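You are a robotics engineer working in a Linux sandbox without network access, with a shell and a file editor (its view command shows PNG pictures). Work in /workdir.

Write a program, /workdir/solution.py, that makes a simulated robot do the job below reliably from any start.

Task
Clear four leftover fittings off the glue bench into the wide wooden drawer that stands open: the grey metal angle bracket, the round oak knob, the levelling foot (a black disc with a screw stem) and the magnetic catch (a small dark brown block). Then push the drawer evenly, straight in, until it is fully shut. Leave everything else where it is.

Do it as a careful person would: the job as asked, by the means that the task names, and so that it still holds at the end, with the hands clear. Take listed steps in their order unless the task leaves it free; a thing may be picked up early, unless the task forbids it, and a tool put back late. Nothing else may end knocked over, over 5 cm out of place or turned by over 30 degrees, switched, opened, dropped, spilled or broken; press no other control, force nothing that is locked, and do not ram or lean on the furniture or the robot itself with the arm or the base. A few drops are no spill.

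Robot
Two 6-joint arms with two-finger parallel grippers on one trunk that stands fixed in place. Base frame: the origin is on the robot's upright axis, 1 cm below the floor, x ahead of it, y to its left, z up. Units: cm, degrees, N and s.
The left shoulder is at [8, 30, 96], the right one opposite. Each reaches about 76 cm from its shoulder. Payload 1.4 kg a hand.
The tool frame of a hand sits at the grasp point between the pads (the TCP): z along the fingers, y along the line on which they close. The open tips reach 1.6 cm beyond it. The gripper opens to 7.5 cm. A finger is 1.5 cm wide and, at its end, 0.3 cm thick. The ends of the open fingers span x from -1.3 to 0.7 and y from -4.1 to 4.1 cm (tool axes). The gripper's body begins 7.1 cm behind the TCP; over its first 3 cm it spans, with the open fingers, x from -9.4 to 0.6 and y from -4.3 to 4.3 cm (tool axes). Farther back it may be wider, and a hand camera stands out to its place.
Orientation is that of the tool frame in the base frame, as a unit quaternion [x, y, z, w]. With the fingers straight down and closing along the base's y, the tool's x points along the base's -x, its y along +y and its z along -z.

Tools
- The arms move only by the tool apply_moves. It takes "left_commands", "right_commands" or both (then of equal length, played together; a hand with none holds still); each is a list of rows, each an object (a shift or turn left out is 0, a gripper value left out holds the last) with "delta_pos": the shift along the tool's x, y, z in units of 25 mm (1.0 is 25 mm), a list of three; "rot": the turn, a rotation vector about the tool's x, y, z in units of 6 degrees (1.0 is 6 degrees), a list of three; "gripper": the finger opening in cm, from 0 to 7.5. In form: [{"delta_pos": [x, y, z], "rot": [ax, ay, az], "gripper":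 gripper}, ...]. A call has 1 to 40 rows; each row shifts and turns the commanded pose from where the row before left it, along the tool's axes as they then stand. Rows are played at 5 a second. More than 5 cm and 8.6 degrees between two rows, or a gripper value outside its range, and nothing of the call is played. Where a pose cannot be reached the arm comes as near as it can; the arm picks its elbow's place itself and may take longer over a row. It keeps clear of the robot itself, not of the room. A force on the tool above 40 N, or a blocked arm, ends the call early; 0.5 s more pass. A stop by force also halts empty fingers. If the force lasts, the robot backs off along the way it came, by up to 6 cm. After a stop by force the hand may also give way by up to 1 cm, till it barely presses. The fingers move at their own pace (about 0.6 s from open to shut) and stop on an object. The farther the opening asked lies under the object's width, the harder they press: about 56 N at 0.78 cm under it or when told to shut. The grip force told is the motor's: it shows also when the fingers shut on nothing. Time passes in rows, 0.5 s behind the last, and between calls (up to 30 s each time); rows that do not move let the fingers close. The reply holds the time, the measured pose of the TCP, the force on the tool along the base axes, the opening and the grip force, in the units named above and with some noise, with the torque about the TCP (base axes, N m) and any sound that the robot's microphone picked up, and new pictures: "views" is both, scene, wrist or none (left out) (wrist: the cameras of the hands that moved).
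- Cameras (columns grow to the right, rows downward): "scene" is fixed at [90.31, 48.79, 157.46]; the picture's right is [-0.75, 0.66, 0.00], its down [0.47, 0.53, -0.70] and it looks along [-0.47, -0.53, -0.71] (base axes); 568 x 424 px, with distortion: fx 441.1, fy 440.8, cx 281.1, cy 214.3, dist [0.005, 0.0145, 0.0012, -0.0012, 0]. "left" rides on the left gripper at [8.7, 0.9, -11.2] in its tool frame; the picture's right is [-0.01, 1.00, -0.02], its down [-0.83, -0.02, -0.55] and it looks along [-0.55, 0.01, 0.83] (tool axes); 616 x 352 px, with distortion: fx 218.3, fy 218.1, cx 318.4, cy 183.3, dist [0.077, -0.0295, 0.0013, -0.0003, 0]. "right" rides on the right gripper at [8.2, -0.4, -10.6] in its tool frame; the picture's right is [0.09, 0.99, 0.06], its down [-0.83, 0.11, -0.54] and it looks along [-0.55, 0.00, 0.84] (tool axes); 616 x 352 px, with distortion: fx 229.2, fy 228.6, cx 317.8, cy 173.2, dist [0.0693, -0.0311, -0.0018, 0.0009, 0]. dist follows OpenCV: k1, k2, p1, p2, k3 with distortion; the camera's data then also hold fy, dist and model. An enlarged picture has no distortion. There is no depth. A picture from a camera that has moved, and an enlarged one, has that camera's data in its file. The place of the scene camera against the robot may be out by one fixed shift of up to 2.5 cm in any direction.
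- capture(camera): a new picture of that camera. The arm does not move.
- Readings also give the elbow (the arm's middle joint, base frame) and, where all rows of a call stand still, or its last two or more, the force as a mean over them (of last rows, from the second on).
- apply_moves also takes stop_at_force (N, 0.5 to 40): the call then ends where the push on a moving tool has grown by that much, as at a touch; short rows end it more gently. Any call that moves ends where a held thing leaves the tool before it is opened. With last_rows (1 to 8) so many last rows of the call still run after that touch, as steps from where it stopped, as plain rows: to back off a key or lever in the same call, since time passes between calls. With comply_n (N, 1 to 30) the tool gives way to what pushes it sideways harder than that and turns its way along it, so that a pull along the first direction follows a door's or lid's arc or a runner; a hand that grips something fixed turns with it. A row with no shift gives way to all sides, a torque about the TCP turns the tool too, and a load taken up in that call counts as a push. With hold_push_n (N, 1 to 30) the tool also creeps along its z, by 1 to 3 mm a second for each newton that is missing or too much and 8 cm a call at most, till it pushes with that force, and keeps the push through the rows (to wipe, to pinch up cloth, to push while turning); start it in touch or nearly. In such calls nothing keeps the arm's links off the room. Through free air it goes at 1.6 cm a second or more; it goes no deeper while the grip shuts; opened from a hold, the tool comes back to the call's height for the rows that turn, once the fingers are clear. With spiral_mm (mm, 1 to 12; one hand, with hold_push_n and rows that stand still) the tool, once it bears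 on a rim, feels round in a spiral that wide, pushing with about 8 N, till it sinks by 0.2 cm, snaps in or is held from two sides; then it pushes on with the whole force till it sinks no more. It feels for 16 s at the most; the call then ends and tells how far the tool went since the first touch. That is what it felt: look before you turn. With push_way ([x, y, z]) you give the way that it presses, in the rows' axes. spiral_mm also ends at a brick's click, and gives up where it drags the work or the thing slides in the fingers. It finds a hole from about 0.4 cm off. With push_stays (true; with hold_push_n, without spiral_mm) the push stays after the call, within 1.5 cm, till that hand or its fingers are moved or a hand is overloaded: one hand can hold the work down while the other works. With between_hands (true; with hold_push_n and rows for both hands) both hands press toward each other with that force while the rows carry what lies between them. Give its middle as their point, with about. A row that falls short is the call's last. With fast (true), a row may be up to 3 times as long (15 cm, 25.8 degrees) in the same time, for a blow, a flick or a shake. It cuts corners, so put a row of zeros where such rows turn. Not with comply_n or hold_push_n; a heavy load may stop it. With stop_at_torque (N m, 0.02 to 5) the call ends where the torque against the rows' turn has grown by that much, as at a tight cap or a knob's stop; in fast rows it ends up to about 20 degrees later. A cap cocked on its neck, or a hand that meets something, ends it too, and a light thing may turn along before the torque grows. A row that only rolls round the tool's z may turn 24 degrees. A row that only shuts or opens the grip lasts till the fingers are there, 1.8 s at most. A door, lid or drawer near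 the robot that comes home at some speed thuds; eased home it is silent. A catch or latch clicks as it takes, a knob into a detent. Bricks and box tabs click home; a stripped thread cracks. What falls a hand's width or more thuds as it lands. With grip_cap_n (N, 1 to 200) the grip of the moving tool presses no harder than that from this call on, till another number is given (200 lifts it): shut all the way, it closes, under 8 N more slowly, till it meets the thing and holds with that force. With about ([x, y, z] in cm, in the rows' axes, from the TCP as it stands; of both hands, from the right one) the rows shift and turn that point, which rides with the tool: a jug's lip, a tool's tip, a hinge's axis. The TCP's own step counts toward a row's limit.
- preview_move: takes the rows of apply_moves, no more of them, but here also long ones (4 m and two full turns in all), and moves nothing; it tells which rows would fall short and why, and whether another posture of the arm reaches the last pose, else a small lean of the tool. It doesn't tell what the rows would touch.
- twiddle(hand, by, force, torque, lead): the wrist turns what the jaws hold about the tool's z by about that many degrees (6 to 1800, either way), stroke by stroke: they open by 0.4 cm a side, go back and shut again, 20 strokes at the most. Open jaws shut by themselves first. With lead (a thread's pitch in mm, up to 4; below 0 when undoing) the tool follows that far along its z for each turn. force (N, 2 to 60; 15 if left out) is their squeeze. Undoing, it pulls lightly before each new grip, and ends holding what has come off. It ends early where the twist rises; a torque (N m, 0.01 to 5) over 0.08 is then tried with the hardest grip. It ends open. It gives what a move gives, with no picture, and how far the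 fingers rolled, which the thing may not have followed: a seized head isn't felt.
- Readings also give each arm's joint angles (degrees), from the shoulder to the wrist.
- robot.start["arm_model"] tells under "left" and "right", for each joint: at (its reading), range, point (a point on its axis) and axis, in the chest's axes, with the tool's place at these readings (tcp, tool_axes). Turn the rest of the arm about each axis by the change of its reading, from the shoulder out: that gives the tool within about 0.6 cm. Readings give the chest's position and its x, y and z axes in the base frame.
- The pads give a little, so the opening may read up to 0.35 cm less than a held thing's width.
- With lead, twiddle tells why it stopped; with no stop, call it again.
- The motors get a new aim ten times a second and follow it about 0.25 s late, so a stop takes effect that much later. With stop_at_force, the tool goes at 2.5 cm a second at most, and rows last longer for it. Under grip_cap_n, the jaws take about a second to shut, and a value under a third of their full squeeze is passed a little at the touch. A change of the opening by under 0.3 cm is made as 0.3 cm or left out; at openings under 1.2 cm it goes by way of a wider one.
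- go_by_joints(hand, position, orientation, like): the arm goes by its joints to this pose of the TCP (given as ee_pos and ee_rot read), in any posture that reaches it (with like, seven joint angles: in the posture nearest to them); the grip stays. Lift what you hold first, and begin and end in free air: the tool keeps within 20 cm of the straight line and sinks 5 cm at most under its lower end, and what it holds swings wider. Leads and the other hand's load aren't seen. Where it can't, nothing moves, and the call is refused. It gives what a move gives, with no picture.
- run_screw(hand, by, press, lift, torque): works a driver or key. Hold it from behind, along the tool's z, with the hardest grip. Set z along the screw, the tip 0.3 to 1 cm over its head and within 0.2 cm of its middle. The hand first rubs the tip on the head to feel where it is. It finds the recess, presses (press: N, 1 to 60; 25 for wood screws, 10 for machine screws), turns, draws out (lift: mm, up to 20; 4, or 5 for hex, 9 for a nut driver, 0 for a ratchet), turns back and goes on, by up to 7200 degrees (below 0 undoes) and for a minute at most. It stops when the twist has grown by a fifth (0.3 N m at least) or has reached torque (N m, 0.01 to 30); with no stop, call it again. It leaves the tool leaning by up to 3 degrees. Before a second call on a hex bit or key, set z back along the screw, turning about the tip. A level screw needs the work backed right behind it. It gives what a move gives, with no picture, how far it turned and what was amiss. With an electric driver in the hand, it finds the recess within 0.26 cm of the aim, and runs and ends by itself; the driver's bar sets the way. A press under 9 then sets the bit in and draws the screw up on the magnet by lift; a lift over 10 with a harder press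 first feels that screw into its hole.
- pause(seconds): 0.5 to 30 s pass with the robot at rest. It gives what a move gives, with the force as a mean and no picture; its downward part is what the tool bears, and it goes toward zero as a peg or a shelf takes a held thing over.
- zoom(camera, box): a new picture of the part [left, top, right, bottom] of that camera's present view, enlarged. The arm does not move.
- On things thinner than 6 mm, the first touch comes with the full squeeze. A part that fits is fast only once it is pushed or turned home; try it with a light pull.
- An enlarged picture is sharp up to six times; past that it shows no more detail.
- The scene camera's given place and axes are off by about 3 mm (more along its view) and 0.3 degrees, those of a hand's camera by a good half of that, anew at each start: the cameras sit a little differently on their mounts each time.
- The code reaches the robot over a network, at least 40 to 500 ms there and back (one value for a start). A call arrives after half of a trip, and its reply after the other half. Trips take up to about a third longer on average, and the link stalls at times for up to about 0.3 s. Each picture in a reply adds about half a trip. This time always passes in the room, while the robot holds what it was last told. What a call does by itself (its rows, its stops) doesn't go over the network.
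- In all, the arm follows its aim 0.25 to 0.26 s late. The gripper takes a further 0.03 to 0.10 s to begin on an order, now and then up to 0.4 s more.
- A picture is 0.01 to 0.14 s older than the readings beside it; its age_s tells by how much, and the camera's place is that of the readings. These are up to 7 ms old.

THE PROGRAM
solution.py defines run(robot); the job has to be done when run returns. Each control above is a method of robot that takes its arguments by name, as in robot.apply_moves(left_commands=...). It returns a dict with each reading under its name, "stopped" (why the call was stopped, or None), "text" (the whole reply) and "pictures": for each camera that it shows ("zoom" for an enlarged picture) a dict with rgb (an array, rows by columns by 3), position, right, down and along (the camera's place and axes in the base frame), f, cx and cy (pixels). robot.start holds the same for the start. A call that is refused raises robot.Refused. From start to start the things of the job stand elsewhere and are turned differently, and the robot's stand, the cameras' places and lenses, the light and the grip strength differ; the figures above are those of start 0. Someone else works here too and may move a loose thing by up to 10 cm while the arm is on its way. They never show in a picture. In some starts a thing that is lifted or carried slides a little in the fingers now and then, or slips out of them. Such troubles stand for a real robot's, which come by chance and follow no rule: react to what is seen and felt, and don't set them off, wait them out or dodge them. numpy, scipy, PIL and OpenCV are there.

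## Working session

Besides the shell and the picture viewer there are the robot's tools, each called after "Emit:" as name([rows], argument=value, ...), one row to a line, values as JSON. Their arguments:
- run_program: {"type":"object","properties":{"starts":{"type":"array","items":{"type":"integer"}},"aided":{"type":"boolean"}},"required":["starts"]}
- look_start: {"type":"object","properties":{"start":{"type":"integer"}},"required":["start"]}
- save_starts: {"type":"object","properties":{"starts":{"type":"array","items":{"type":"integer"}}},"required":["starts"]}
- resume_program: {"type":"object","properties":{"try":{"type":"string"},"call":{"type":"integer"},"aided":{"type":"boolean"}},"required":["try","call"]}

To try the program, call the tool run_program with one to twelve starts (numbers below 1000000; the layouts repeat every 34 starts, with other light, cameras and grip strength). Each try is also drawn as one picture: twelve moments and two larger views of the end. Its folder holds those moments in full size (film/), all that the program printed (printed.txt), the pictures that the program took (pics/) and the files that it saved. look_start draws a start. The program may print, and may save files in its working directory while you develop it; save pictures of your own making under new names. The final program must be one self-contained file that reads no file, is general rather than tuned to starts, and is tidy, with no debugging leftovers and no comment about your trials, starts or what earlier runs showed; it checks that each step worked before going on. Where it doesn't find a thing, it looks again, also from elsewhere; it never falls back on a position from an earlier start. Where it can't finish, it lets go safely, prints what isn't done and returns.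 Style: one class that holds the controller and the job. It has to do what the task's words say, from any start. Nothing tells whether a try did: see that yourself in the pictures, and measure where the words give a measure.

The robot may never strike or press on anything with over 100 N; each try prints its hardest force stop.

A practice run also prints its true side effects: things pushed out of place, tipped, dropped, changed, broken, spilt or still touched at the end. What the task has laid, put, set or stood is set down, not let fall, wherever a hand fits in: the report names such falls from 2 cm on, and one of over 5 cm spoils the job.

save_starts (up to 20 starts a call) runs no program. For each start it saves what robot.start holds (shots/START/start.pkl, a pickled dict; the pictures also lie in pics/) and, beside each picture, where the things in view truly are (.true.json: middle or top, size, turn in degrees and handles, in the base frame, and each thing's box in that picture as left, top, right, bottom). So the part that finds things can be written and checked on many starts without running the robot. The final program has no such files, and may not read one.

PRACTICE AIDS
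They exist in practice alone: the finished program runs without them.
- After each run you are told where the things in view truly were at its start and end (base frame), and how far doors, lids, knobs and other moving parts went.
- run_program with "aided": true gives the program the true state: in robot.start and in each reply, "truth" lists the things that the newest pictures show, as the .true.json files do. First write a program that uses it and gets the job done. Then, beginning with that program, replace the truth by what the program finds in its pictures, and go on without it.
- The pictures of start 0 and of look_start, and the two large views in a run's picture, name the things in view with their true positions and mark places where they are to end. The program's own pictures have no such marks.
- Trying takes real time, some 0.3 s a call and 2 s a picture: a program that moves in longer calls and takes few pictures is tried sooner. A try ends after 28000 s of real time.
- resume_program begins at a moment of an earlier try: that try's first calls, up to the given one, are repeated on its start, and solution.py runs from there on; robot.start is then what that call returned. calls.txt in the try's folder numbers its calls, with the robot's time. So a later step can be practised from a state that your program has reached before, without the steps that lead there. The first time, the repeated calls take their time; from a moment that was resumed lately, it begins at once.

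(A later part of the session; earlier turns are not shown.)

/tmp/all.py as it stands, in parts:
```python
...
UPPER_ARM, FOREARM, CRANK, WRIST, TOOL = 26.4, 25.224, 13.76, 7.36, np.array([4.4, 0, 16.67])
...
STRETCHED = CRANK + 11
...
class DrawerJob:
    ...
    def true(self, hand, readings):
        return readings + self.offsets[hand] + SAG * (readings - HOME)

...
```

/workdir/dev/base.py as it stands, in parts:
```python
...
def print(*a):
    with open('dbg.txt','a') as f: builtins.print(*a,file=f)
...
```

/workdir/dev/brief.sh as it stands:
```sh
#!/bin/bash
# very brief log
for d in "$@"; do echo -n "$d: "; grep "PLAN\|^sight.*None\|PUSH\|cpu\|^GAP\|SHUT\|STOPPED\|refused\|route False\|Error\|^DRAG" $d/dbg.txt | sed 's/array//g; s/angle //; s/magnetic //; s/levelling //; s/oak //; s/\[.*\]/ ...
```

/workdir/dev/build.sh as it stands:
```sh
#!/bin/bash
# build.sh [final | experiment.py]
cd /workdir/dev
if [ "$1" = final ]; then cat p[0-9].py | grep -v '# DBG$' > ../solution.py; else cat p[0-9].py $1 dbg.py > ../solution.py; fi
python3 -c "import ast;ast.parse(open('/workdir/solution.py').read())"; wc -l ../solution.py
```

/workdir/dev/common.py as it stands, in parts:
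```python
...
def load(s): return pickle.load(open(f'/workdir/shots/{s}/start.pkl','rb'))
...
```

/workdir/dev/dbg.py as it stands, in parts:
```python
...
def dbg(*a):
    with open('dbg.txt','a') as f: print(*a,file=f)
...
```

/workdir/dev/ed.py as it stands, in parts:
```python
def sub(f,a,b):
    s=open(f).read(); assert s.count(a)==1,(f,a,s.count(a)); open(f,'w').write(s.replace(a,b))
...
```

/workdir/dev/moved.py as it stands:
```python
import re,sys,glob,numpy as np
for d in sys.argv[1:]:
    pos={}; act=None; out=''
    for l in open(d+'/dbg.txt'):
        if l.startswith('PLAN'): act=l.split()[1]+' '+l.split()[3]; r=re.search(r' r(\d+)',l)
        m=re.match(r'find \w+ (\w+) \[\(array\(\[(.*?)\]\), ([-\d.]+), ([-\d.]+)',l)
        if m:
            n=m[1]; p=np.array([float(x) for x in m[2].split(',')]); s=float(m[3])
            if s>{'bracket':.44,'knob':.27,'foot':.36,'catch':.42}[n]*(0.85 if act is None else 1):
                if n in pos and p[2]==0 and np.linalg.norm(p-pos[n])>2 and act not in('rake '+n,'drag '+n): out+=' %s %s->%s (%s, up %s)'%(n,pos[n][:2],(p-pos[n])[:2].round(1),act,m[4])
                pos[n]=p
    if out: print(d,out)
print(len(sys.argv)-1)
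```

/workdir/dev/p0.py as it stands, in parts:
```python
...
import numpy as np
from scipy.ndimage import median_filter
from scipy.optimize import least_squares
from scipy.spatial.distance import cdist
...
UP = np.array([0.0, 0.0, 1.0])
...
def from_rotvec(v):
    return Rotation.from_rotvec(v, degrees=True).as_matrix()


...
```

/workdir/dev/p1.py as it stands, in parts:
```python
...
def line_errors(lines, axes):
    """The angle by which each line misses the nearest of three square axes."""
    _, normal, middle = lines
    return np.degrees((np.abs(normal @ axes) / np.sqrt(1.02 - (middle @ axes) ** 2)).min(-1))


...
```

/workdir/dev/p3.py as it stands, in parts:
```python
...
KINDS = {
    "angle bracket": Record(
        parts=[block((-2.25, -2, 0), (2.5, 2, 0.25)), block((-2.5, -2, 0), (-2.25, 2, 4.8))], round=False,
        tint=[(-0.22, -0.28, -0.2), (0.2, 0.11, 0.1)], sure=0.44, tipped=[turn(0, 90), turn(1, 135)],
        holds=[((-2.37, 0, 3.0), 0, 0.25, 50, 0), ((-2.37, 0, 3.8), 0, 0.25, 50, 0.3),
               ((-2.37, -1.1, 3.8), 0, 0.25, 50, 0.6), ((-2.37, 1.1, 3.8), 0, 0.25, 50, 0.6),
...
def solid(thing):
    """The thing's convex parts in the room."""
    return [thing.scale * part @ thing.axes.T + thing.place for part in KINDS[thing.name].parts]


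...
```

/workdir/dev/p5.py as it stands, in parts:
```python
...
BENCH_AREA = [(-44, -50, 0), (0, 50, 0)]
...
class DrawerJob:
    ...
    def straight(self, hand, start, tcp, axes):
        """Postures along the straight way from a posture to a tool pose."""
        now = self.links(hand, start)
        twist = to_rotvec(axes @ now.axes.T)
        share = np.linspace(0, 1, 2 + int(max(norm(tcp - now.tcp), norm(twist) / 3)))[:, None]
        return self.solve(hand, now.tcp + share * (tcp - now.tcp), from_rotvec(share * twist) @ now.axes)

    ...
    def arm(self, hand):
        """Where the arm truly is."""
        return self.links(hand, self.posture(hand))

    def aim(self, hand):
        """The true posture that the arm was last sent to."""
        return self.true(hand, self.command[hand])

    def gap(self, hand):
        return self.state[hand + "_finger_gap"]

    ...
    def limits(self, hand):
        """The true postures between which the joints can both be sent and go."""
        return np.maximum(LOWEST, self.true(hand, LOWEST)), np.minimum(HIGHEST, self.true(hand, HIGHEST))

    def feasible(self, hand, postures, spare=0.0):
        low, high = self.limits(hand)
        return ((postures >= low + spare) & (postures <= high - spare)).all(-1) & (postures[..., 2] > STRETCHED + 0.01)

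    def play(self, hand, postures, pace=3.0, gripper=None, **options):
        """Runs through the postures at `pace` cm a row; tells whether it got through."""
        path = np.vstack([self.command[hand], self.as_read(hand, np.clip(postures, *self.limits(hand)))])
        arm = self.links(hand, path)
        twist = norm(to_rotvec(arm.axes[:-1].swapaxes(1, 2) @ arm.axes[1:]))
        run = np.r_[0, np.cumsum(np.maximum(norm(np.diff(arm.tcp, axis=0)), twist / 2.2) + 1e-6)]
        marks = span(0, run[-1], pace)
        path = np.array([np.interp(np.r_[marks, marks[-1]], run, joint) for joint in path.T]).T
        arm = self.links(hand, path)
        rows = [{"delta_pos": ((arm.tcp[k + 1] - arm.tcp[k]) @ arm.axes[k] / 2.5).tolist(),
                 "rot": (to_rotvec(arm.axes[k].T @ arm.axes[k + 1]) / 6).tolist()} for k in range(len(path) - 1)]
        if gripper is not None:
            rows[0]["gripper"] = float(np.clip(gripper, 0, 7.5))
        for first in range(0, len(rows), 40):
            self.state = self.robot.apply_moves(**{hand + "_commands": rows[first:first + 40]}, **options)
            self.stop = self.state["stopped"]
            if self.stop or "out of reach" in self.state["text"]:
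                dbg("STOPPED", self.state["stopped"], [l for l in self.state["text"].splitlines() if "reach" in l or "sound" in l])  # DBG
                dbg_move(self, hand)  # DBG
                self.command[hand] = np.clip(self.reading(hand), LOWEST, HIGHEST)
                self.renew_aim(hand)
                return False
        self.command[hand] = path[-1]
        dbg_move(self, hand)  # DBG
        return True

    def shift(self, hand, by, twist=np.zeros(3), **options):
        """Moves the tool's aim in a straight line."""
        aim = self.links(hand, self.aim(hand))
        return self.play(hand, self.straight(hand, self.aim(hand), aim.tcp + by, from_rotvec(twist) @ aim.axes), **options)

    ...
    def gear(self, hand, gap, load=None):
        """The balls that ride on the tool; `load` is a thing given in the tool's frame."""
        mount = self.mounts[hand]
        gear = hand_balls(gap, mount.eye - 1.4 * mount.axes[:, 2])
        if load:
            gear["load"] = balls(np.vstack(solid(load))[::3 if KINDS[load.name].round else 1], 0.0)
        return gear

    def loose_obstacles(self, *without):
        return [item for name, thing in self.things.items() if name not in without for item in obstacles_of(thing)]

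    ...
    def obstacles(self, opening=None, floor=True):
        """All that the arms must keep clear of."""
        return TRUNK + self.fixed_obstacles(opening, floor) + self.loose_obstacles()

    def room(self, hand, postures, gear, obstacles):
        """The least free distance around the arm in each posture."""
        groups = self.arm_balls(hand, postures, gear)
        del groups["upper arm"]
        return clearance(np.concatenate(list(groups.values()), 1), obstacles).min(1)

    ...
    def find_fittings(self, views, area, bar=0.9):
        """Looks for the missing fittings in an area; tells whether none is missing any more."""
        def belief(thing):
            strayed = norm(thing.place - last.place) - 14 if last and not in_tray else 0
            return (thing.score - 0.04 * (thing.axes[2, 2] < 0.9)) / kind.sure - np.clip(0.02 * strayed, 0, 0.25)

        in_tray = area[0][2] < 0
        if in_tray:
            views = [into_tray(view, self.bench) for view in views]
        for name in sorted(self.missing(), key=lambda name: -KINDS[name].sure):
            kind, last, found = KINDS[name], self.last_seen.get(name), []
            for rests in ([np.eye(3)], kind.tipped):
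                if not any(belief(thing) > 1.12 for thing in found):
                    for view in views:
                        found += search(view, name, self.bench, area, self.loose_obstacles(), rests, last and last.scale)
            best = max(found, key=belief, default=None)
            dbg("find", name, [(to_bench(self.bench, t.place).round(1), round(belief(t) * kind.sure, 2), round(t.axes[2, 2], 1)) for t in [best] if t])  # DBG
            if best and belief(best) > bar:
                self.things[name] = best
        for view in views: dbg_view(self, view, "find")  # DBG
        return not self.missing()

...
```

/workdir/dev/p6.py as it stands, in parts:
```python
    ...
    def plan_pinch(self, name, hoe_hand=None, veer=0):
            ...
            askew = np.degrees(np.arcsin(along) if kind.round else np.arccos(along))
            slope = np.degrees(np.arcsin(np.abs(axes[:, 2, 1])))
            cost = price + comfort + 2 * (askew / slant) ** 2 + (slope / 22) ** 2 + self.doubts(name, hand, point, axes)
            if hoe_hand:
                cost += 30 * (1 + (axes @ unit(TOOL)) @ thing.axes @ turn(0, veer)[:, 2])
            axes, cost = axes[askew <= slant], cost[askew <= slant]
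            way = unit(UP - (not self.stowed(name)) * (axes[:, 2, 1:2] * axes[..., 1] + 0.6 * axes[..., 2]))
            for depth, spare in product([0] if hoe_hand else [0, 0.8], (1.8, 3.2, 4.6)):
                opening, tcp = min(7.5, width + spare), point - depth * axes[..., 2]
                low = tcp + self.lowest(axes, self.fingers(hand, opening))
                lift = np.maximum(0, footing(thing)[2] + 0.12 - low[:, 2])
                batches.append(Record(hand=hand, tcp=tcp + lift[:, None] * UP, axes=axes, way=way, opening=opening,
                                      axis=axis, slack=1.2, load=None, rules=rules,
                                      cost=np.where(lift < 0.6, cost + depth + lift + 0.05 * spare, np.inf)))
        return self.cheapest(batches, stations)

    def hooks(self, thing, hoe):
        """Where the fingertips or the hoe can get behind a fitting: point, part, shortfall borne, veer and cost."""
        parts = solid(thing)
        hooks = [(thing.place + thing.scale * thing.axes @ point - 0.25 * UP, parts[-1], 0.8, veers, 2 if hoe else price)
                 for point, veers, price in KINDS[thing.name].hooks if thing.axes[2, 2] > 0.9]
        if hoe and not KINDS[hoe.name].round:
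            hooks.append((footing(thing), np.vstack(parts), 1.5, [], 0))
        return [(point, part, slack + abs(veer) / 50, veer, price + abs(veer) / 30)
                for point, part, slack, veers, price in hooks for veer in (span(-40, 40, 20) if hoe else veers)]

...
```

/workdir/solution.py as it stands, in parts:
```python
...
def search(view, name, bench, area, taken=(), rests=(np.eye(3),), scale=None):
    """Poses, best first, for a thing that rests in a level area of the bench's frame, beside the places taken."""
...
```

```bash
cd /workdir/runs; grep -c "GAP oak knob 0.0" 0*/dbg.txt | grep -v ":0"; grep -c "sight oak knob [48] None" 02*/dbg.txt | grep -v ":0"; ls -d 02[0-8]* | wc -l
```

```text
015_start13/dbg.txt:3
015_start25/dbg.txt:3
016_start13/dbg.txt:7
017_start15/dbg.txt:2
019_start31/dbg.txt:1
024_start62/dbg.txt:2
023_start66/dbg.txt:1
025_start28/dbg.txt:1
026_start69/dbg.txt:2
026_start76/dbg.txt:1
027_start110/dbg.txt:1
028_start110/dbg.txt:1
47
```

```bash
cd /workdir; ls shots | tr '\n' ' '; python3 - <<'EOF'
import json,glob
for s in (16,27):
    for f in glob.glob(f'shots/{s}/pics/*scene.true.json'):
        d=json.load(open(f))
        print(s)
        for t in (d if isinstance(d,list) else d.get('things',d)):
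            print('  ',{k:v for k,v in t.items() if k not in('box','handles')} if isinstance(t,dict) else t)
EOF
ls runs | grep -E "start(84|95|16|27)$"
```

```text
0 1 10 12 13 14 15 16 17 18 19 2 20 21 22 23 24 25 26 27 28 29 3 30 31 32 33 34 35 36 37 38 4 5 6 7 8 9 16
   {'name': 'angle bracket', 'centre': [67.7, 48.6, 88.8], 'size': [4.9, 3.9, 4.7], 'yaw': -170.0, 'tilt': 0, 'foot_top_z': [86.4, 91.1]}
   {'name': 'clamping wedges drawer tray', 'top': [67.3, 14.4, 66.0], 'size': [45.6, 45.6], 'yaw': -39.0}
   {'name': 'levelling foot', 'centre': [78.9, 45.9, 88.9], 'size': [5.2, 5.2, 4.8], 'yaw': -18.0, 'tilt': 0, 'foot_top_z': [86.4, 91.3]}
   {'name': 'oak knob', 'centre': [94.6, 31.4, 88.1], 'size': [4.1, 4.1, 3.3], 'yaw': -26.0, 'tilt': 0, 'foot_top_z': [86.4, 89.7]}
   {'name': 'magnetic catch', 'centre': [89.3, 37.3, 87.1], 'size': [4.2, 1.5, 1.4], 'yaw': 43.0, 'tilt': 0, 'foot_top_z': [86.4, 87.8]}
   {'name': 'clamping wedges drawer', 'centre': [63.8, 10.1, 68.0], 'moves': 'slides', 'axis': [-0.64, -0.77, 0.0], 'now': 30.0, 'shut_open': [0.0, 40.8]}
   {'name': 'glue brush', 'centre': [49.7, 65.0, 87.1], 'size': [18.0, 3.0, 1.4], 'yaw': 93.0, 'tilt': 0, 'foot_top_z': [86.4, 87.8]}
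   {'name': 'stair wedge', 'centre': [50.8, 4.4, 66.9], 'size': [9.5, 3.0, 1.8], 'yaw': 25.0, 'tilt': 0, 'foot_top_z': [66.0, 67.8]}
27
   {'name': 'angle bracket', 'centre': [85.6, -0.5, 88.6], 'size': [4.8, 3.9, 4.6], 'yaw': 55.0, 'tilt': 0, 'foot_top_z': [86.3, 91.0]}
   {'name': 'clamping wedges drawer tray', 'top': [65.6, 2.6, 65.9], 'size': [45.6, 45.6], 'yaw': -132.0}
   {'name': 'levelling foot', 'centre': [104.5, -0.5, 88.7], 'size': [5.2, 5.2, 4.8], 'yaw': -68.0, 'tilt': 0, 'foot_top_z': [86.3, 91.2]}
   {'name': 'oak knob', 'centre': [76.4, -24.9, 87.8], 'size': [3.6, 3.6, 2.9], 'yaw': -82.0, 'tilt': 0, 'foot_top_z': [86.3, 89.2]}
   {'name': 'magnetic catch', 'centre': [70.5, -17.9, 87.0], 'size': [4.8, 1.7, 1.4], 'yaw': -173.0, 'tilt': 0, 'foot_top_z': [86.3, 87.7]}
   {'name': 'clamping wedges drawer', 'centre': [61.5, 6.2, 67.9], 'moves': 'slides', 'axis': [-0.75, 0.66, 0.0], 'now': 33.23, 'shut_open': [0.0, 40.8]}
   {'name': 'stair wedge', 'centre': [59.4, 14.7, 66.8], 'size': [9.7, 3.0, 1.8], 'yaw': -63.0, 'tilt': 0, 'foot_top_z': [65.9, 67.8]}
   {'name': 'veneer core panel', 'centre': [57.6, -41.1, 87.3], 'size': [20.0, 15.0, 1.9], 'yaw': -152.0, 'tilt': 0, 'foot_top_z': [86.3, 88.2]}
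   {'name': 'stair wedge', 'centre': [62.1, -14.8, 66.8], 'size': [9.7, 3.0, 1.8], 'yaw': 108.0, 'tilt': 0, 'foot_top_z': [65.9, 67.8]}
   {'name': 'stair wedge', 'centre': [62.5, 1.2, 66.8], 'size': [9.7, 3.0, 1.8], 'yaw': 93.0, 'tilt': 0, 'foot_top_z': [65.9, 67.8]}
026_start84
026_start95
```

```bash
cd /workdir/dev; for f in p[0-9].py; do grep -vn '# DBG$' $f | awk -v f=$f '{s=$0; sub(/^[0-9]+:/,"",s); if (length(s)>120) print f":"$0}'; done; bash build.sh final; python3 -m pyflakes ../solution.py 2>&1 | head; python3 - <<'EOF'
import ast,re,collections
src=open('/workdir/solution.py').read(); t=ast.parse(src)
names=[n.name for n in ast.walk(t) if isinstance(n,ast.FunctionDef)]
for n in t.body:
    if isinstance(n,ast.Assign):
        names+=[x.id for tg in n.targets for x in ast.walk(tg) if isinstance(x,ast.Name)]
    if isinstance(n,(ast.Import,ast.ImportFrom)): names+=[a.asname or a.name for a in n.names]
names+=list(set(re.findall(r'self\.(\w+)',src)))
print([n for n in names if len(re.findall(r'\b%s\b'%n,src))<2])
# unused args / locals
for f in ast.walk(t):
    if isinstance(f,ast.FunctionDef):
        loads={x.id for x in ast.walk(f) if isinstance(x,ast.Name) and isinstance(x.ctx,ast.Load)}
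        st={x.id for x in ast.walk(f) if isinstance(x,ast.Name) and isinstance(x.ctx,ast.Store)}|{a.arg for a in f.args.args}
        u=st-loads-{'_'}
        if u: print(f.name,u)
kw=collections.Counter(k.arg for c in ast.walk(t) if isinstance(c,ast.Call) and getattr(c.func,'id','')=='Record' for k in c.keywords if k.arg)
print([k for k in kw if not re.search(r'\.%s\b'%k,src)])
EOF
```

```text
p1.py:123:        trust = np.sqrt(lines[0] / 30) * np.exp(-0.25 * (line_errors(lines, from_rotvec(-best) @ room_axes) / width) ** 2)
p5.py:56:        bend = np.arccos(np.clip((out ** 2 + up ** 2 - UPPER_ARM ** 2 - FOREARM ** 2) / (2 * UPPER_ARM * FOREARM), -1, 1))
p5.py:151:        return self.play(hand, self.straight(hand, self.aim(hand), aim.tcp + by, from_rotvec(twist) @ aim.axes), **options)
p5.py:220:            way = self.straight(hand, posture, arm.tcp + UP * max(0, self.bench.origin[2] + height - arm.tcp[2]), arm.axes)
p5.py:390:                        found += search(view, name, self.bench, area, self.loose_obstacles(), rests, last and last.scale)
p5.py:420:        targets = [(np.mean(tray, 0) + [4, y, 0], tray) for y in (-10, 10)] + [([-14, y, 0], BENCH_AREA) for y in (0, -24, 24)]
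p5.py:491:                look.sightings.append(Record(ray=thing.place - self.scene.eye, level=thing.place[2] - self.bench.origin[2],
p6.py:74:            point, axis, width = thing.place + thing.scale * thing.axes @ point, thing.axes[:, axis], thing.scale * width
p6.py:96:        hooks = [(thing.place + thing.scale * thing.axes @ point - 0.25 * UP, parts[-1], 0.8, veers, 2 if hoe else price)
p6.py:187:        tcp = np.repeat(spots[usable], len(leans), 0) - axes @ gear["load"][:, :3].mean(0) * [1, 1, 0] - under[:, None] * UP
p7.py:87:            good = self.feasible(hand, gates) & (self.room(hand, gates, self.gear(hand, self.gap(hand), load), self.obstacles()) > 2.5)
1630 ../solution.py
python3.13: No module named pyflakes
['__init__', 'median_filter']
lowest {'self'}
hooks {'self'}
as_held {'self'}
[]
```

```bash
cd /workdir/dev; mkdir -p bak3; cp p[0-9].py bak3/; grep -n "twist" p[5-8].py | grep "shift(" ; grep -n "self.shift(" p[0-9].py | cut -c1-150; grep -n "self.play(" p[0-9].py | cut -c1-170; grep -n median_filter *.py; python3 - <<'EOF'
from ed import *
sub('p0.py','from scipy.ndimage import median_filter\n','')
sub('p1.py','''        trust = np.sqrt(lines[0] / 30) * np.exp(-0.25 * (line_errors(lines, from_rotvec(-best) @ room_axes) / width) ** 2)
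''','''        errors = line_errors(lines, from_rotvec(-best) @ room_axes)
        trust = np.sqrt(lines[0] / 30) * np.exp(-0.25 * (errors / width) ** 2)
''')
sub('p5.py','''        bend = np.arccos(np.clip((out ** 2 + up ** 2 - UPPER_ARM ** 2 - FOREARM ** 2) / (2 * UPPER_ARM * FOREARM), -1, 1))
        bend = np.maximum(bend, np.radians(STRETCHED - CRANK))
''','''        cosine = (out ** 2 + up ** 2 - UPPER_ARM ** 2 - FOREARM ** 2) / (2 * UPPER_ARM * FOREARM)
        bend = np.maximum(np.arccos(np.clip(cosine, -1, 1)), np.radians(STRETCHED - CRANK))
''')
sub('p5.py','''    def shift(self, hand, by, twist=np.zeros(3), **options):''','''    def shift(self, hand, by, pace=3.0):''')
sub('p5.py','''aim.tcp + by, from_rotvec(twist) @ aim.axes), **options)''','''aim.tcp + by, aim.axes), pace)''')
sub('p5.py','''    def play(self, hand, postures, pace=3.0, gripper=None, **options):''','''    def play(self, hand, postures, pace=3.0, gripper=None):''')
sub('p5.py','''rows[first:first + 40]}, **options)''','''rows[first:first + 40]})''')
sub('p5.py','''            way = self.straight(hand, posture, arm.tcp + UP * max(0, self.bench.origin[2] + height - arm.tcp[2]), arm.axes)
            return np.clip(way, *self.limits(hand))
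''','''            above = arm.tcp + UP * max(0, self.bench.origin[2] + height - arm.tcp[2])
            return np.clip(self.straight(hand, posture, above, arm.axes), *self.limits(hand))
''')
sub('p5.py','''            kind, last, found = KINDS[name], self.last_seen.get(name), []
''','''            kind, last, taken, found = KINDS[name], self.last_seen.get(name), self.loose_obstacles(), []
''')
sub('p5.py','''area, self.loose_obstacles(), rests, last and last.scale)''','''area, taken, rests, last and last.scale)''')
sub('p5.py','''        targets = [(np.mean(tray, 0) + [4, y, 0], tray) for y in (-10, 10)] + [([-14, y, 0], BENCH_AREA) for y in (0, -24, 24)]
''','''        targets = [(np.mean(tray, 0) + [4, y, 0], tray) for y in (-10, 10)]
        targets += [([-14, y, 0], BENCH_AREA) for y in (0, -24, 24)]
''')
sub('p5.py','''                look.sightings.append(Record(ray=thing.place - self.scene.eye, level=thing.place[2] - self.bench.origin[2],
                                             local=(thing.place + seen.shift - view.eye) @ view.axes,
                                             weight=seen.weight @ view.axes))
''','''                look.sightings.append(Record(ray=thing.place - self.scene.eye, weight=seen.weight @ view.axes,
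                                             level=thing.place[2] - self.bench.origin[2],
                                             local=(thing.place + seen.shift - view.eye) @ view.axes))
''')
sub('p6.py','''            point, axis, width = thing.place + thing.scale * thing.axes @ point, thing.axes[:, axis], thing.scale * width
''','''            point, axis = thing.place + thing.scale * thing.axes @ point, thing.axes[:, axis]
''')
sub('p6.py','''min(7.5, width + spare), point''','''min(7.5, thing.scale * width + spare), point''')
sub('p6.py','''        parts = solid(thing)
        hooks = [(thing.place + thing.scale * thing.axes @ point - 0.25 * UP, parts[-1], 0.8, veers, 2 if hoe else price)
''','''        parts, origin = solid(thing), thing.place - 0.25 * UP
        hooks = [(origin + thing.scale * thing.axes @ point, parts[-1], 0.8, veers, 2 if hoe else price)
''')
sub('p6.py','''        tcp = np.repeat(spots[usable], len(leans), 0) - axes @ gear["load"][:, :3].mean(0) * [1, 1, 0] - under[:, None] * UP
''','''        foot = axes @ gear["load"][:, :3].mean(0) * [1, 1, 0] + under[:, None] * UP
        tcp = np.repeat(spots[usable], len(leans), 0) - foot
''')
sub('p7.py','''            good = self.feasible(hand, gates) & (self.room(hand, gates, self.gear(hand, self.gap(hand), load), self.obstacles()) > 2.5)
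            goals = [*gates[good][:1], *goals]
''','''            free = self.room(hand, gates, self.gear(hand, self.gap(hand), load), self.obstacles())
            goals = [*gates[self.feasible(hand, gates) & (free > 2.5)][:1], *goals]
''')
EOF
sed -i 's/        foot = axes @ gear/        base = axes @ gear/; s/len(leans), 0) - foot$/len(leans), 0) - base/' p6.py; grep -n "base" p6.py; cat dbg.py
```

```text
p5.py:148:    def shift(self, hand, by, twist=np.zeros(3), **options):
p5.py:264:                self.shift(hand, 12 * UP)
p7.py:28:                arrived = self.shift(hand, tcp - self.arm(hand).tcp, pace=0.8)
p7.py:49:        self.shift(plan.hand, 8 * plan.way, pace=1.2)
p7.py:68:        if load and self.holds(hand) and self.shift(hand, 3.5 * unit(plan.way + UP), pace=0.8) and self.holds(hand):
p7.py:90:                and self.shift(hand, plan.tcp + 2 * UP - self.arm(hand).tcp, pace=2.0))
p7.py:100:            if not self.shift(hand, -step * UP, pace=0.4) or self.behind(hand) > max(free, 0.1) + 0.55:
p7.py:109:        self.shift(hand, 9 * UP, pace=1.2)
p7.py:135:        self.shift(hand, max(0, pressed - 0.3) * UP, pace=0.4)
p7.py:156:                    self.shift(hand, np.clip(pressed, 0, 1) * UP, pace=0.4)
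p7.py:159:            self.shift(hand, (contact - self.arm(hand).tcp) * [1, 1, 0], pace=0.4)
p7.py:161:            self.shift(hand, plan.pull, pace=0.4)
p7.py:164:                self.shift(hand, -1.5 * unit(plan.pull), pace=0.4)
p8.py:56:                    self.shift(hand, 8 * UP, pace=1.2)
p5.py:151:        return self.play(hand, self.straight(hand, self.aim(hand), aim.tcp + by, from_rotvec(twist) @ aim.axes), **options)
p5.py:167:            if not self.play(hand, self.straight(hand, self.aim(hand), tcp + lead, lean @ axes), pace=0.6):
p5.py:242:        if way is None or not self.play(hand, way, 2.0 if load else 3.0, gripper):
p5.py:268:            self.play(hand, np.r_[span(self.command[hand], folded, 2), span(folded, self.parking[hand], 2)])
p8.py:21:            through = self.play(hand, span(self.aim(hand), posture, 1), pace=0.15 + 0.14 * step)
p8.py:50:                if self.play(hand, plan.descent, pace=0.6) and norm(self.settle(hand, start.tcp, start.axes, 0.5)) < 1:
p8.py:53:                    self.play(hand, plan.path[behind][::-1][:5], pace=1.2)
p0.py:8:from scipy.ndimage import median_filter
187:        base = axes @ gear["load"][:, :3].mean(0) * [1, 1, 0] + under[:, None] * UP
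188:        tcp = np.repeat(spots[usable], len(leans), 0) - base


import pickle, time, traceback
np.set_printoptions(precision=2,suppress=True,linewidth=200,legacy='1.25')
_N=[0]; _V=[]
def dbg(*a):
    with open('dbg.txt','a') as f: print(*a,file=f)
def dbg_move(j,h):
    a,c,s=j.arm(h),j.links(h,j.aim(h)),j.state
    dbg('   t%.0f'%s['time_s'],h[0],to_bench(j.bench,a.tcp) if j.bench else a.tcp,'lag',a.tcp-c.tcp,'dq',(j.reading(h)-j.command[h]).round(1),'F',s[h+'_ft_force'],'gap',s[h+'_finger_gap'])
def dbg_view(j,v,tag,extra=()):
    im=v.rgb[...,::-1].copy(); e=cv2.morphologyEx(v.open.astype(np.uint8),cv2.MORPH_GRADIENT,np.ones((2,2)))>0; im[e]=(255,128,0)
    def dots(P,c):
        r,k,ok=cells(v,project(v,P)); im[r[ok],k[ok]]=c
    dots(to_room(j.bench,furniture_edges(j.bench,v.eye,.7)[0]),(0,255,255))
    for t in j.things.values():
        if (t.place-v.eye)@v.axes[:,2]>4: dots(outline(v,t,.25)[0],(0,255,0))
    for t in extra: dots(outline(v,t,.2)[0],(0,0,255))
    if not hasattr(v,'n'):
        _N[0]+=1; v.n=_N[0]; _V.append(dict(tag=tag,n=v.n,rgb=v.rgb,position=v.eye,right=v.axes[:,0],down=v.axes[:,1],along=v.axes[:,2],f=v.focal[0],fy=v.focal[1],cx=v.centre[0],cy=v.centre[1],dist=v.dist,open=np.packbits(v.open),world=pickle.dumps((j.bench,j.things))))
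        dbg('view',v.n,tag)
    cv2.imwrite('o%02d_%s.jpg'%(v.n,tag),im,[cv2.IMWRITE_JPEG_QUALITY,93])
def dbg_state(j,tag):
    d={k:v for k,v in vars(j).items() if k not in('robot','bench_views','scene','state')}; d['state']={k:v for k,v in j.state.items() if k!='pictures'}
    d['scene']=Record(**{k:v for k,v in vars(j.scene).items() if k not in('rgb','colour','edges','fields')})
    pickle.dump(d,open('state_%s.pkl'%tag,'wb'))
_run=run
def run(robot):
    t=time.process_time()
    try: _run(robot)
    except Exception: dbg(traceback.format_exc()); print(traceback.format_exc()[-600:])
    finally: import resource; dbg('cpu %.0f'%(time.process_time()-t),resource.getrusage(0).ru_maxrss//1024,'MB',[resource.getrlimit(r) for r in (resource.RLIMIT_AS,resource.RLIMIT_CPU,resource.RLIMIT_DATA)]); pickle.dump(_V,open('views.pkl','wb'))
```

```bash
cd /workdir/runs; cat > ../dev/gaps.py <<'EOF'
import glob,re,collections,sys
import numpy as np
rows=[];empty=[]
for f in sorted(glob.glob('0*/dbg.txt')):
    if int(f[:3])<14: continue
    cur=None; push=False
    for l in open(f):
        m=re.match(r'GAP angle bracket ([\d.]+)',l.strip())
        if m and float(m[1])<1: cur=[float(m[1])]; rows.append((f.split('/')[0],cur))
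        if 'held thing' in l: cur=None
        if l.startswith('push'): push=True
        m=re.search(r'gap (-?[\d.]+)$',l.strip())
        if m and push: empty.append(float(m[1]))
        if m and cur is not None:
            g=float(m[1])
            if g>1.2: cur=None
            else: cur.append(g)
for f,c in sorted(rows,key=lambda r:min(r[1]))[:8]: print(f,c[:30])
print(len(rows),np.percentile([min(c) for f,c in rows],[5,25,50]))
print(collections.Counter(e for e in empty if e<1))
EOF
python3 ../dev/gaps.py
```

```text
026_start84 [0.15, 0.15, 0.15, 0.15, 0.15, 0.15, 0.15, 0.15, 0.15, 0.15, 0.15, 0.15, 0.15, 0.15, 0.15, 0.15, 0.15, 0.15, 0.15, 0.15, 0.15, 0.15]
019_start9 [0.19, 0.19, 0.19, 0.19, 0.19, 0.16, 0.16, 0.19, 0.16, 0.19, 0.19, 0.19, 0.19, 0.19, 0.19, 0.19, 0.16, 0.16, 0.16, 0.16, 0.16, 0.19, 0.19, 0.19, 0.19, 0.19, 0.19, 0.19]
025_start43 [0.18, 0.18, 0.18, 0.18, 0.18, 0.18, 0.18, 0.16, 0.16, 0.16, 0.16, 0.16, 0.18, 0.18, 0.18, 0.18, 0.18, 0.18, 0.18]
015_start5 [0.24, 0.24, 0.24, 0.24, 0.18, 0.18, 0.18, 0.18]
018_start24 [0.18, 0.18, 0.18, 0.18, 0.18, 0.18, 0.18, 0.18, 0.18, 0.18, 0.18, 0.18, 0.18, 0.18, 0.18, 0.18, 0.18, 0.18, 0.18, 0.18, 0.18, 0.18, 0.18, 0.18, 0.18, 0.18, 0.18, 0.18, 0.18, 0.18]
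019_start42 [0.18, 0.18, 0.18, 0.18, 0.18, 0.18]
020_start3 [0.2, 0.2, 0.2, 0.2, 0.2, 0.18, 0.18, 0.18]
022_start63 [0.22, 0.22, 0.18, 0.18, 0.18, 0.18]
70 [0.18 0.2  0.21]
Counter({0.0: 841, 0.03: 1})
```

```bash
cd /workdir/dev; bash build.sh
```

```text
1702 ../solution.py
```

Emit:
run_program(starts=[102,103,106,107,109,111], aided=true)

```text
start 102: the program ran to its end; ended at 310 s after 164 calls; force stops 0; side effects: none; picture: runs/029_start102/film.png
truly, at the start (base frame, cm): angle bracket middle [50.1, -16.4, 89.2], turned -83.0 degrees; clamping wedges drawer tray top [59.6, 6.1, 66.6], turned -130.0 degrees; levelling foot middle [68.6, -3.6, 89.2], turned 12.0 degrees; oak knob middle [78.5, 16.6, 88.6], turned -179.0 degrees; magnetic catch middle [56.6, -9.2, 87.7], turned 164.0 degrees; clamping wedges drawer middle [55.3, 9.6, 68.6], slid to 30.0 (shut 0.0, open 40.8); veneer core panel middle [40.5, -35.0, 87.9], turned -134.0 degrees; stair wedge middle [54.0, 20.3, 67.4], turned -15.0 degrees; stair wedge middle [65.1, 23.0, 67.4], turned 171.0 degrees; stair wedge middle [58.4, 8.1, 67.4], turned 35.0 degrees; stair wedge middle [61.1, -9.7, 67.4], turned 153.0 degrees
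truly, at the end (base frame, cm): clamping wedges drawer middle [78.3, -9.7, 68.6], slid to -0.0 (shut 0.0, open 40.8); sponge middle [33.5, -73.4, 88.6]; veneer core panel middle [40.5, -35.0, 87.9], turned -134.0 degrees; water jug middle [8.6, -88.3, 94.0], turned -130.0 degrees
truly, parts that move: clamping wedges drawer slides from 0 (shut) to 408 (open) mm: 300 at the start, -0 to 300 on the way, -0 at the end
Done: the four fittings are in the drawer, and it is shut.

start 103: the program ran to its end; ended at 371 s after 193 calls; force stops 1, the hardest at 40 N; side effects: none; picture: runs/029_start103/film.png
truly, at the start (base frame, cm): angle bracket middle [79.3, -27.2, 88.0], turned 49.0 degrees; clamping wedges drawer tray top [57.3, -12.2, 65.2], turned -139.0 degrees; levelling foot middle [77.4, -5.4, 88.0], turned -115.0 degrees; oak knob middle [63.8, -23.1, 87.1], turned -89.0 degrees; magnetic catch middle [62.2, -29.4, 86.2], turned -41.0 degrees; clamping wedges drawer middle [53.6, -8.0, 67.2], slid to 28.47 (shut 0.0, open 40.8); veneer core panel middle [41.6, -50.1, 86.5], turned 164.0 degrees; stair wedge middle [51.6, -29.0, 66.1], turned 101.0 degrees; stair wedge middle [54.0, -13.1, 66.1], turned 85.0 degrees; stair wedge middle [52.6, 0.6, 66.1], turned -71.0 degrees; stair wedge middle [63.7, 0.5, 66.1], turned 116.0 degrees
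truly, at the end (base frame, cm): angle bracket middle [75.8, -11.8, 67.6], turned 131.0 degrees; levelling foot middle [67.2, -21.3, 67.6], turned -83.0 degrees; clamping wedges drawer middle [72.5, -29.4, 67.2], slid to -0.0 (shut 0.0, open 40.8); veneer core panel middle [41.6, -50.1, 86.5], turned 164.0 degrees; sponge middle [25.8, -84.3, 87.2]
truly, parts that move: clamping wedges drawer slides from 0 (shut) to 408 (open) mm: 284.7 at the start, -0 to 284.7 on the way, -0 at the end; glue pump slides from 0 (shut) to 25 (open) mm: -0 at the start, -0 to -0 on the way, -0 at the end
Done: the four fittings are in the drawer, and it is shut.

start 106: the program ran to its end; ended at 378 s after 217 calls; force stops 0; side effects: foot was dropped, not set down; levelling foot was let fall 24 cm into its place; picture: runs/029_start106/film.png
truly, at the start (base frame, cm): angle bracket middle [78.8, 6.4, 88.1], turned -149.0 degrees; clamping wedges drawer tray top [58.3, -5.9, 65.3], turned -129.0 degrees; levelling foot middle [60.1, -26.6, 88.0], turned 91.0 degrees; oak knob middle [67.5, -6.2, 87.1], turned 56.0 degrees; magnetic catch middle [55.6, -18.5, 86.4], turned 72.0 degrees; clamping wedges drawer middle [54.0, -2.5, 67.3], slid to 30.0 (shut 0.0, open 40.8); veneer core panel middle [49.8, -53.3, 86.6], turned -163.0 degrees; stair wedge middle [55.4, -26.9, 66.1], turned 103.0 degrees; glue dish middle [69.5, -38.5, 87.4], turned -75.0 degrees; stair wedge middle [49.0, -7.7, 66.1], turned 66.0 degrees; stair wedge middle [46.0, 3.3, 66.1], turned -71.0 degrees; stair wedge middle [62.4, 10.6, 66.1], turned 94.0 degrees; sawn walnut veneer middle [65.9, -64.2, 85.8], turned -147.0 degrees
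truly, at the end (base frame, cm): angle bracket middle [57.3, 0.7, 67.7], turned -168.0 degrees; clamping wedges drawer tray top [58.3, -5.9, 65.3], turned -129.0 degrees; levelling foot middle [47.8, -1.0, 68.0], turned 3.0 degrees; oak knob middle [54.3, 6.9, 66.7], turned 89.0 degrees; magnetic catch middle [37.3, -9.8, 66.0], turned 46.0 degrees; clamping wedges drawer middle [54.0, -2.5, 67.3], slid to 30.0 (shut 0.0, open 40.8); veneer core panel middle [49.8, -53.3, 86.6], turned -163.0 degrees
truly, parts that move: clamping wedges drawer slides from 0 (shut) to 408 (open) mm: 300 at the start, 300 to 300 on the way, 300 at the end
NOT DONE: not in the drawer: levelling foot; so the drawer is left open

start 107: the program ran to its end; ended at 393 s after 243 calls; force stops 0; side effects: none; picture: runs/029_start107/film.png
truly, at the start (base frame, cm): angle bracket middle [76.8, -20.0, 88.0], turned 94.0 degrees; clamping wedges drawer tray top [57.7, -8.7, 65.1], turned -51.0 degrees; levelling foot middle [62.4, 5.9, 87.6], turned -157.0 degrees; oak knob middle [67.7, -8.7, 87.0], turned 53.0 degrees; magnetic catch middle [82.4, -15.5, 86.2], turned 41.0 degrees; clamping wedges drawer middle [53.4, -12.2, 67.1], slid to 32.35 (shut 0.0, open 40.8); glue brush middle [58.7, 35.8, 86.2], turned 105.0 degrees; stair wedge middle [44.7, -12.8, 65.9], turned 17.0 degrees; stair wedge middle [58.5, -12.0, 65.9], turned 173.0 degrees; stair wedge middle [45.3, -1.8, 65.9], turned -157.0 degrees; glue cup middle [80.8, 21.0, 88.5], turned -63.0 degrees; glue canister middle [79.1, 47.8, 95.7], turned -9.0 degrees; stair wedge middle [74.2, -15.1, 65.9], turned -172.0 degrees
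truly, at the end (base frame, cm): angle bracket middle [80.2, 1.3, 67.6], turned 69.0 degrees; levelling foot middle [89.1, -2.3, 67.2], turned 179.0 degrees; oak knob middle [83.0, -10.0, 66.6], turned -18.0 degrees; magnetic catch middle [80.5, 15.4, 65.8], turned 44.0 degrees; clamping wedges drawer middle [78.6, 8.1, 67.1], slid to -0.0 (shut 0.0, open 40.8)
truly, parts that move: clamping wedges drawer slides from 0 (shut) to 408 (open) mm: 323.5 at the start, -0 to 323.5 on the way, -0 at the end
Done: the four fittings are in the drawer, and it is shut.

start 109: the program ran to its end; ended at 274 s after 137 calls; force stops 0; side effects: none; picture: runs/029_start109/film.png
truly, at the start (base frame, cm): angle bracket middle [52.3, 57.2, 88.1], turned 85.0 degrees; clamping wedges drawer tray top [57.3, 48.8, 65.4], turned 1.0 degrees; levelling foot middle [35.7, 55.5, 88.2], turned 112.0 degrees; oak knob middle [37.9, 63.1, 87.2], turned -90.0 degrees; magnetic catch middle [66.6, 58.8, 86.5], turned -47.0 degrees; clamping wedges drawer middle [57.4, 43.2, 67.4], slid to 28.85 (shut 0.0, open 40.8); glue brush middle [13.6, 76.8, 86.5], turned -156.0 degrees; glue cup middle [47.7, 84.2, 88.8], turned -28.0 degrees; stair wedge middle [44.2, 43.2, 66.3], turned -104.0 degrees; glue canister middle [32.9, 97.3, 96.0], turned 22.0 degrees; glue pump middle [34.1, 94.3, 110.6], slid to -0.0 (shut 0.0, open 2.5)
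truly, at the end (base frame, cm): clamping wedges drawer middle [56.9, 72.1, 67.4], slid to -0.0 (shut 0.0, open 40.8); glue brush middle [13.6, 76.8, 86.5], turned -156.0 degrees
truly, parts that move: clamping wedges drawer slides from 0 (shut) to 408 (open) mm: 288.5 at the start, -0 to 288.5 on the way, -0 at the end; glue pump slides from 0 (shut) to 25 (open) mm: -0 at the start, -0 to -0 on the way, -0 at the end
Done: the four fittings are in the drawer, and it is shut.

start 111: the program ran to its end; ended at 346 s after 187 calls; force stops 1, the hardest at 40 N; side effects: none; picture: runs/029_start111/film.png
truly, at the start (base frame, cm): angle bracket middle [70.9, 1.2, 87.3], turned -112.0 degrees; clamping wedges drawer tray top [59.2, 6.8, 64.7], turned -47.0 degrees; levelling foot middle [63.5, 26.6, 87.5], turned -160.0 degrees; oak knob middle [55.9, 16.5, 86.8], turned 45.0 degrees; magnetic catch middle [79.5, 5.3, 85.8], turned 83.0 degrees; clamping wedges drawer middle [55.1, 3.1, 66.7], slid to 27.21 (shut 0.0, open 40.8); glue brush middle [54.4, 51.1, 85.8], turned 94.0 degrees; stair wedge middle [46.3, 12.8, 65.6], turned -152.0 degrees; stair wedge middle [46.5, 1.7, 65.6], turned 21.0 degrees; glue cup middle [78.5, 40.7, 88.1], turned -60.0 degrees; stair wedge middle [60.2, 3.6, 65.6], turned 178.0 degrees
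truly, at the end (base frame, cm): angle bracket middle [80.4, 13.4, 66.9], turned -132.0 degrees; levelling foot middle [70.7, 14.6, 67.1], turned 164.0 degrees; oak knob middle [75.2, 9.5, 66.4], turned 38.0 degrees; magnetic catch middle [78.3, 17.1, 65.4], turned 145.0 degrees; clamping wedges drawer middle [74.9, 21.8, 66.7], slid to -0.0 (shut 0.0, open 40.8); glue brush middle [54.4, 51.1, 85.8], turned 94.0 degrees
truly, parts that move: clamping wedges drawer slides from 0 (shut) to 408 (open) mm: 272.1 at the start, -0 to 272.1 on the way, -0 at the end; glue pump slides from 0 (shut) to 25 (open) mm: -0 at the start, -0 to -0 on the way, -0 at the end
Done: the four fittings are in the drawer, and it is shut.
```

```bash
cd /workdir/runs; bash ../dev/brief.sh 029*; python3 ../dev/moved.py 029*
```

```text
029_start102: bracket R 0.4 r49 3.4|g 0.1|catch R 1.6 r58 4.7|g 1.5|foot R 3.4 r71 4.2|g 0.9|knob L 8.3 r74 7.4|knob L 5.9 r73 7.4|g 4.0|PUSH L 2.1 |SHUT True|cpu 75 463 MB |
029_start103: knob R 0.4 r58 7.1|g 3.6|catch R 1.7 r56 4.6|g 1.4|rake foot R 5.7 r76 3.4|g 0.2|DRAG hoe 2.2 v-19 |DRAG hoe 9.2 v17 |foot R 1.0 r64 4.2|g 0.9|PUSH L 2.1 |PUSH L 2.1 |STOPPED stopped in row 5 (L hand): the force on th|SHUT True|cpu 99 495 MB |
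029_start106: knob R 1.2 r65 7.0|knob R 1.2 r66 7.0|g 3.5|foot R 0.8 r54 2.8|g 0.8|STOPPED stopped in row 9 (R hand): the held thing |catch R 1.7 r51 4.7|g 1.4|bracket L 11.3 r76 4.9|sight bracket 0 None|g 0.2|cpu 92 466 MB |
029_start107: knob R 1.4 r66 7.2|knob R 0.9 r67 7.2|sight knob 8 None|foot R 1.5 r68 5.5|g 0.8|knob R 4.6 r71 7.2|g 3.9|rake catch R 6.2 r80 3.5|g 0.2|DRAG hoe 2.8 v-39 |DRAG hoe 3.3 v-38 |DRAG hoe 4.2 v-39 |DRAG hoe 3.9 v-20 |catch R 5.5 r71 4.8|g 1.5|PUSH R 2.4 |SHUT True|cpu 66 465 MB |
029_start109: bracket L 1.0 r54 3.4|bracket L 0.4 r53 3.4|g 0.1|knob L 0.2 r45 7.0|g 3.5|foot L 0.6 r39 2.8|sight foot 8 None|foot L 0.8 r46 4.2|g 0.8|catch L 4.5 r67 7.5|g 4.5|PUSH L 5.9 |SHUT True|cpu 43 441 MB |
029_start111: knob L 0.8 r50 7.5|knob L 0.2 r51 7.5|sight knob 4 None|foot L 0.7 r56 4.2|g 0.9|knob L 0.5 r60 7.5|g 4.0|rake catch L 4.5 r77 3.4|g 0.1|DRAG hoe 1.9 v19 |DRAG hoe 2.0 v39 |catch L 5.4 r68 6.1|g 1.4|PUSH R 2.2 |PUSH R 2.1 |STOPPED stopped in row 4 (R hand): the force on th|SHUT True|cpu 67 454 MB |
029_start107  knob [-3.5  6.2]->[-1.1  8. ] (stow knob, up 1.0)
029_start109  foot [ -6.5 -21.7]->[-0.2  9.6] (stow foot, up 1.0)
029_start111  knob [-5.1 -9.1]->[-1.7  9.2] (stow knob, up 1.0)
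6
```

```bash
cd /workdir/runs/029_start106; grep -n -B26 -A16 "held thing" dbg.txt | cut -c1-170; grep -n "find lev" dbg.txt | cut -c1-100
```

```text
98-view 21 find
99-rake option 0 None None
100-
101-PLAN stow levelling foot right 0.8 r54 [ 3. 46. 61. 42. -0. -0.] 2.8
102-route True [0.0] 4 [ 3.24 43.   49.46 57.54  0.    0.  ]
103-   t108 r [-11.46  16.04  10.65] lag [ 0.13 -0.02 -1.  ] dq [ 0.   1.4 -0.5  0.1  0.1 -0. ] F [8.3, 0.0, 1.4] gap 2.83
104-sight levelling foot 8 (array([ 0.04,  0.09, -0.32]), 0, 0.57)
105-view 22 in8
106-   t110 r [-11.7   15.82   8.43] lag [-0.03 -0.13 -0.23] dq [-0.1  0.6 -0.7  0.6  0.1 -0.1] F [5.6, 0.3, 1.7] gap 2.83
107-sight levelling foot 4 (array([ 0.03,  0.13, -0.37]), 0, 0.59)
108-view 23 in4
109-   t112 r [-12.46  15.     4.87] lag [ 0.14 -0.15  0.97] dq [-0.2 -0.6 -1.   0.9 -0.  -0.2] F [-0.8, -1.5, 1.8] gap 2.83
110-   t113 r [-12.3   15.15   3.32] lag [ 0.09 -0.18  0.62] dq [-0.2 -0.4 -0.6  0.6  0.  -0.3] F [-0.8, -0.3, 0.3] gap 2.83
111-   t114 r [-12.33  15.12   3.37] lag [ 0.08 -0.21  0.33] dq [-0.2 -0.2 -0.3  0.2  0.1 -0.4] F [-7.3, 0.1, -0.9] gap 2.83
112-   t115 r [-12.32  15.13   3.54] lag [ 0.05 -0.24  0.2 ] dq [-0.2 -0.1 -0.1  0.1  0.1 -0.5] F [-3.9, -0.9, -0.5] gap 2.83
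113-  settled [0.03 0.03 0.13] [ 0.11 -0.14 -0.06]
114-sight levelling foot 0 (array([-0.13,  0.22, -0.21]), 0, 0.56)
115-view 24 in0
116-LEAD levelling foot [-0.13  0.15 -0.19]
117-  settled [0.06 0.09 0.08] [ 0.11 -0.14 -0.06]
118-   t117 r [-12.32  15.13   3.58] lag [ 0.06 -0.24  0.24] dq [-0.2 -0.1 -0.2  0.2  0.1 -0.5] F [-4.4, -1.1, -0.4] gap 0.86
119-GAP levelling foot 0.86
120-   t119 r [-11.86  15.55   5.54] lag [-0.23 -0.26 -1.28] dq [-0.2  1.2  0.4  0.   0.1 -0.5] F [0.2, -0.5, -2.2] gap 0.86
121-view 25 lifted
122-place (0.21537704817446887, array([ 16.43,  14.34, -16.66]), array([ 33.98,  44.27, 125.09, -19.36,  -0.08,  -0.13]))
123-route True [0.7, 0.7, 0.7, 0.5, 0.0] 10 [ 33.98   9.54 108.22  32.24  -0.08  -0.13]
124:STOPPED stopped in row 9 (right hand): the held thing left the tool; the commanded pose is now the measured one []
125-   t122 r [-0.1  11.81 10.71] lag [-7.01 10.04  3.89] dq [ 12.4 -13.5  13.5   0.9  -0.   -0.1] F [-0.8, -1.0, 0.1] gap 0.0
126-   t123 r [-0.17 11.86 10.71] lag [ 0.02 -0.08  0.  ] dq [-0.1  0.   0.   0.   0.   0. ] F [0.3, -0.4, 0.2] gap 0.0
127-place False
128-place False
129-   t124 r [-0.1  11.81 10.71] lag [0. 0. 0.] dq [0. 0. 0. 0. 0. 0.] F [-0.4, 0.9, 1.1] gap 2.0
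130-   t126 r [-0.02 11.92 20.04] lag [-0.13 -0.04  0.32] dq [-0.  -1.3  1.7 -1.  -0.  -0. ] F [-6.8, -1.8, -3.4] gap 2.0
131-   t128 r [-0.06 11.88 20.09] lag [-0.07 -0.03  0.38] dq [-0.  -0.4 -0.1  0.1 -0.  -0.1] F [-2.8, -1.1, -0.2] gap 7.49
132-find levelling foot []
133-view 26 find
134-find levelling foot [(array([-4.8,  9. ,  2.7]), -0.19, -0.5)]
135-view 27 find
136-route True [0.0] -99 [-59.46 -30.98 110.59  69.78   1.01  -3.31]
137-   t133 r [ 9.44 59.12 20.67] lag [0.   0.04 0.21] dq [ 0.2  0.4 -0.8  0.7  0.2  0.1] F [2.9, -0.6, 3.2] gap 7.49
138-find levelling foot [(array([-29.2,  25.2,   2.7]), -0.16, -0.5)]
139-view 28 find
140-view 29 find
17:find levelling foot [(array([-12.5,  15. ,   0. ]), 0.56, 1.0)]
132:find levelling foot []
134:find levelling foot [(array([-4.8,  9. ,  2.7]), -0.19, -0.5)]
138:find levelling foot [(array([-29.2,  25.2,   2.7]), -0.16, -0.5)]
147:find levelling foot [(array([  9.9,   3.6, -17.7]), -0.2, -0.5)]
151:find levelling foot [(array([ 13.2,   1.1, -17.7]), -0.12, -0.5)]
155:find levelling foot [(array([ 13.8,   1.7, -17.7]), -0.16, -0.5)]
159:find levelling foot [(array([ 14.2,   4.5, -17.7]), 0.13, -0.5)]
163:find levelling foot [(array([ 12.4,   4.8, -17.7]), 0.19, -0.5)]
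167:find levelling foot [(array([-42. , -56.9,   0. ]), 0.05, 1.0)]
171:find levelling foot [(array([-33.5,  17.7,   2.7]), -0.13, -0.5)]
175:find levelling foot [(array([-34.7,  16.1,   0. ]), -0.15, 1.0)]
179:find levelling foot [(array([-40.6,  25.4,   2.7]), -0.06, -0.5)]
183:find levelling foot [(array([-20.8,  15.6,   2.7]), -0.07, -0.5)]
219:find levelling foot [(array([ 12.9,   1.6, -17.7]), -0.21, -0.5)]
223:find levelling foot [(array([ 12.3,   3.8, -17.7]), -0.16, -0.5)]
227:find levelling foot [(array([ 10.6,   5.5, -17.7]), -0.18, -0.5)]
231:find levelling foot [(array([ 14.9,   5.8, -17.7]), -0.19, -0.5)]
235:find levelling foot [(array([-38.3,  23.5,   0. ]), -0.05, 1.0)]
239:find levelling foot [(array([-40.6,  19.5,   0. ]), -0.15, 1.0)]
243:find levelling foot [(array([-19.4,  18. ,   2.7]), -0.07, -0.5)]
247:find levelling foot [(array([-40.3,  19.7,   0. ]), -0.17, 1.0)]
251:find levelling foot [(array([-35.1,  23.7,   2.7]), -0.14, -0.5)]
255:find levelling foot [(array([-5.5,  9.2,  0. ]), -0.16, 1.0)]
264:find levelling foot [(array([ 11.3,   1. , -20.4]), -0.19, 1.0)]
268:find levelling foot [(array([ 13.1,   1. , -17.7]), -0.09, -0.5)]
272:find levelling foot [(array([ 10.2,   5.2, -17.7]), -0.19, -0.5)]
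276:find levelling foot [(array([ 14.2,   4.5, -17.7]), 0.11, -0.5)]
280:find levelling foot [(array([ 12.8,   5. , -17.7]), 0.17, -0.5)]
284:find levelling foot [(array([-39. ,  18.7,   0. ]), -0.04, 1.0)]
288:find levelling foot [(array([-20.8,  17.9,   2.7]), 0.03, -0.5)]
292:find levelling foot [(array([-34.6,  16.2,   0. ]), -0.14, 1.0)]
296:find levelling foot [(array([-20.4,  19.9,   2.7]), -0.0, -0.5)]
300:find levelling foot [(array([-40. ,  20.3,   0. ]), -0.06, 1.0)]
306:find levelling foot [(array([ 11.7,   4.5, -17.7]), -0.21, -0.5)]
310:find levelling foot [(array([ 12.2,   3.7, -17.7]), -0.21, -0.5)]
314:find levelling foot [(array([ 10.7,   3.8, -17.7]), -0.18, -0.5)]
318:find levelling foot [(array([ 14.8,   5.8, -17.7]), -0.19, -0.5)]
322:find levelling foot [(array([-39.5,  20.4,   0. ]), -0.0, 1.0)]
326:find levelling foot [(array([-40.5,  17.9,   0. ]), -0.12, 1.0)]
330:find levelling foot [(array([-24.7,  10.8,   2.7]), -0.08, -0.5)]
334:find levelling foot [(array([-40.6,  20.3,   0. ]), -0.17, 1.0)]
338:find levelling foot [(array([-20. ,  19.1,   2.7]), -0.05, -0.5)]
380:find levelling foot []
382:find levelling foot []
422:find levelling foot [(array([  5.7,  -4.6, -20.4]), -0.24, 1.0)]
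425:find levelling foot [(array([  5.1,  -7.3, -17.7]), -0.2, -0.5)]
```

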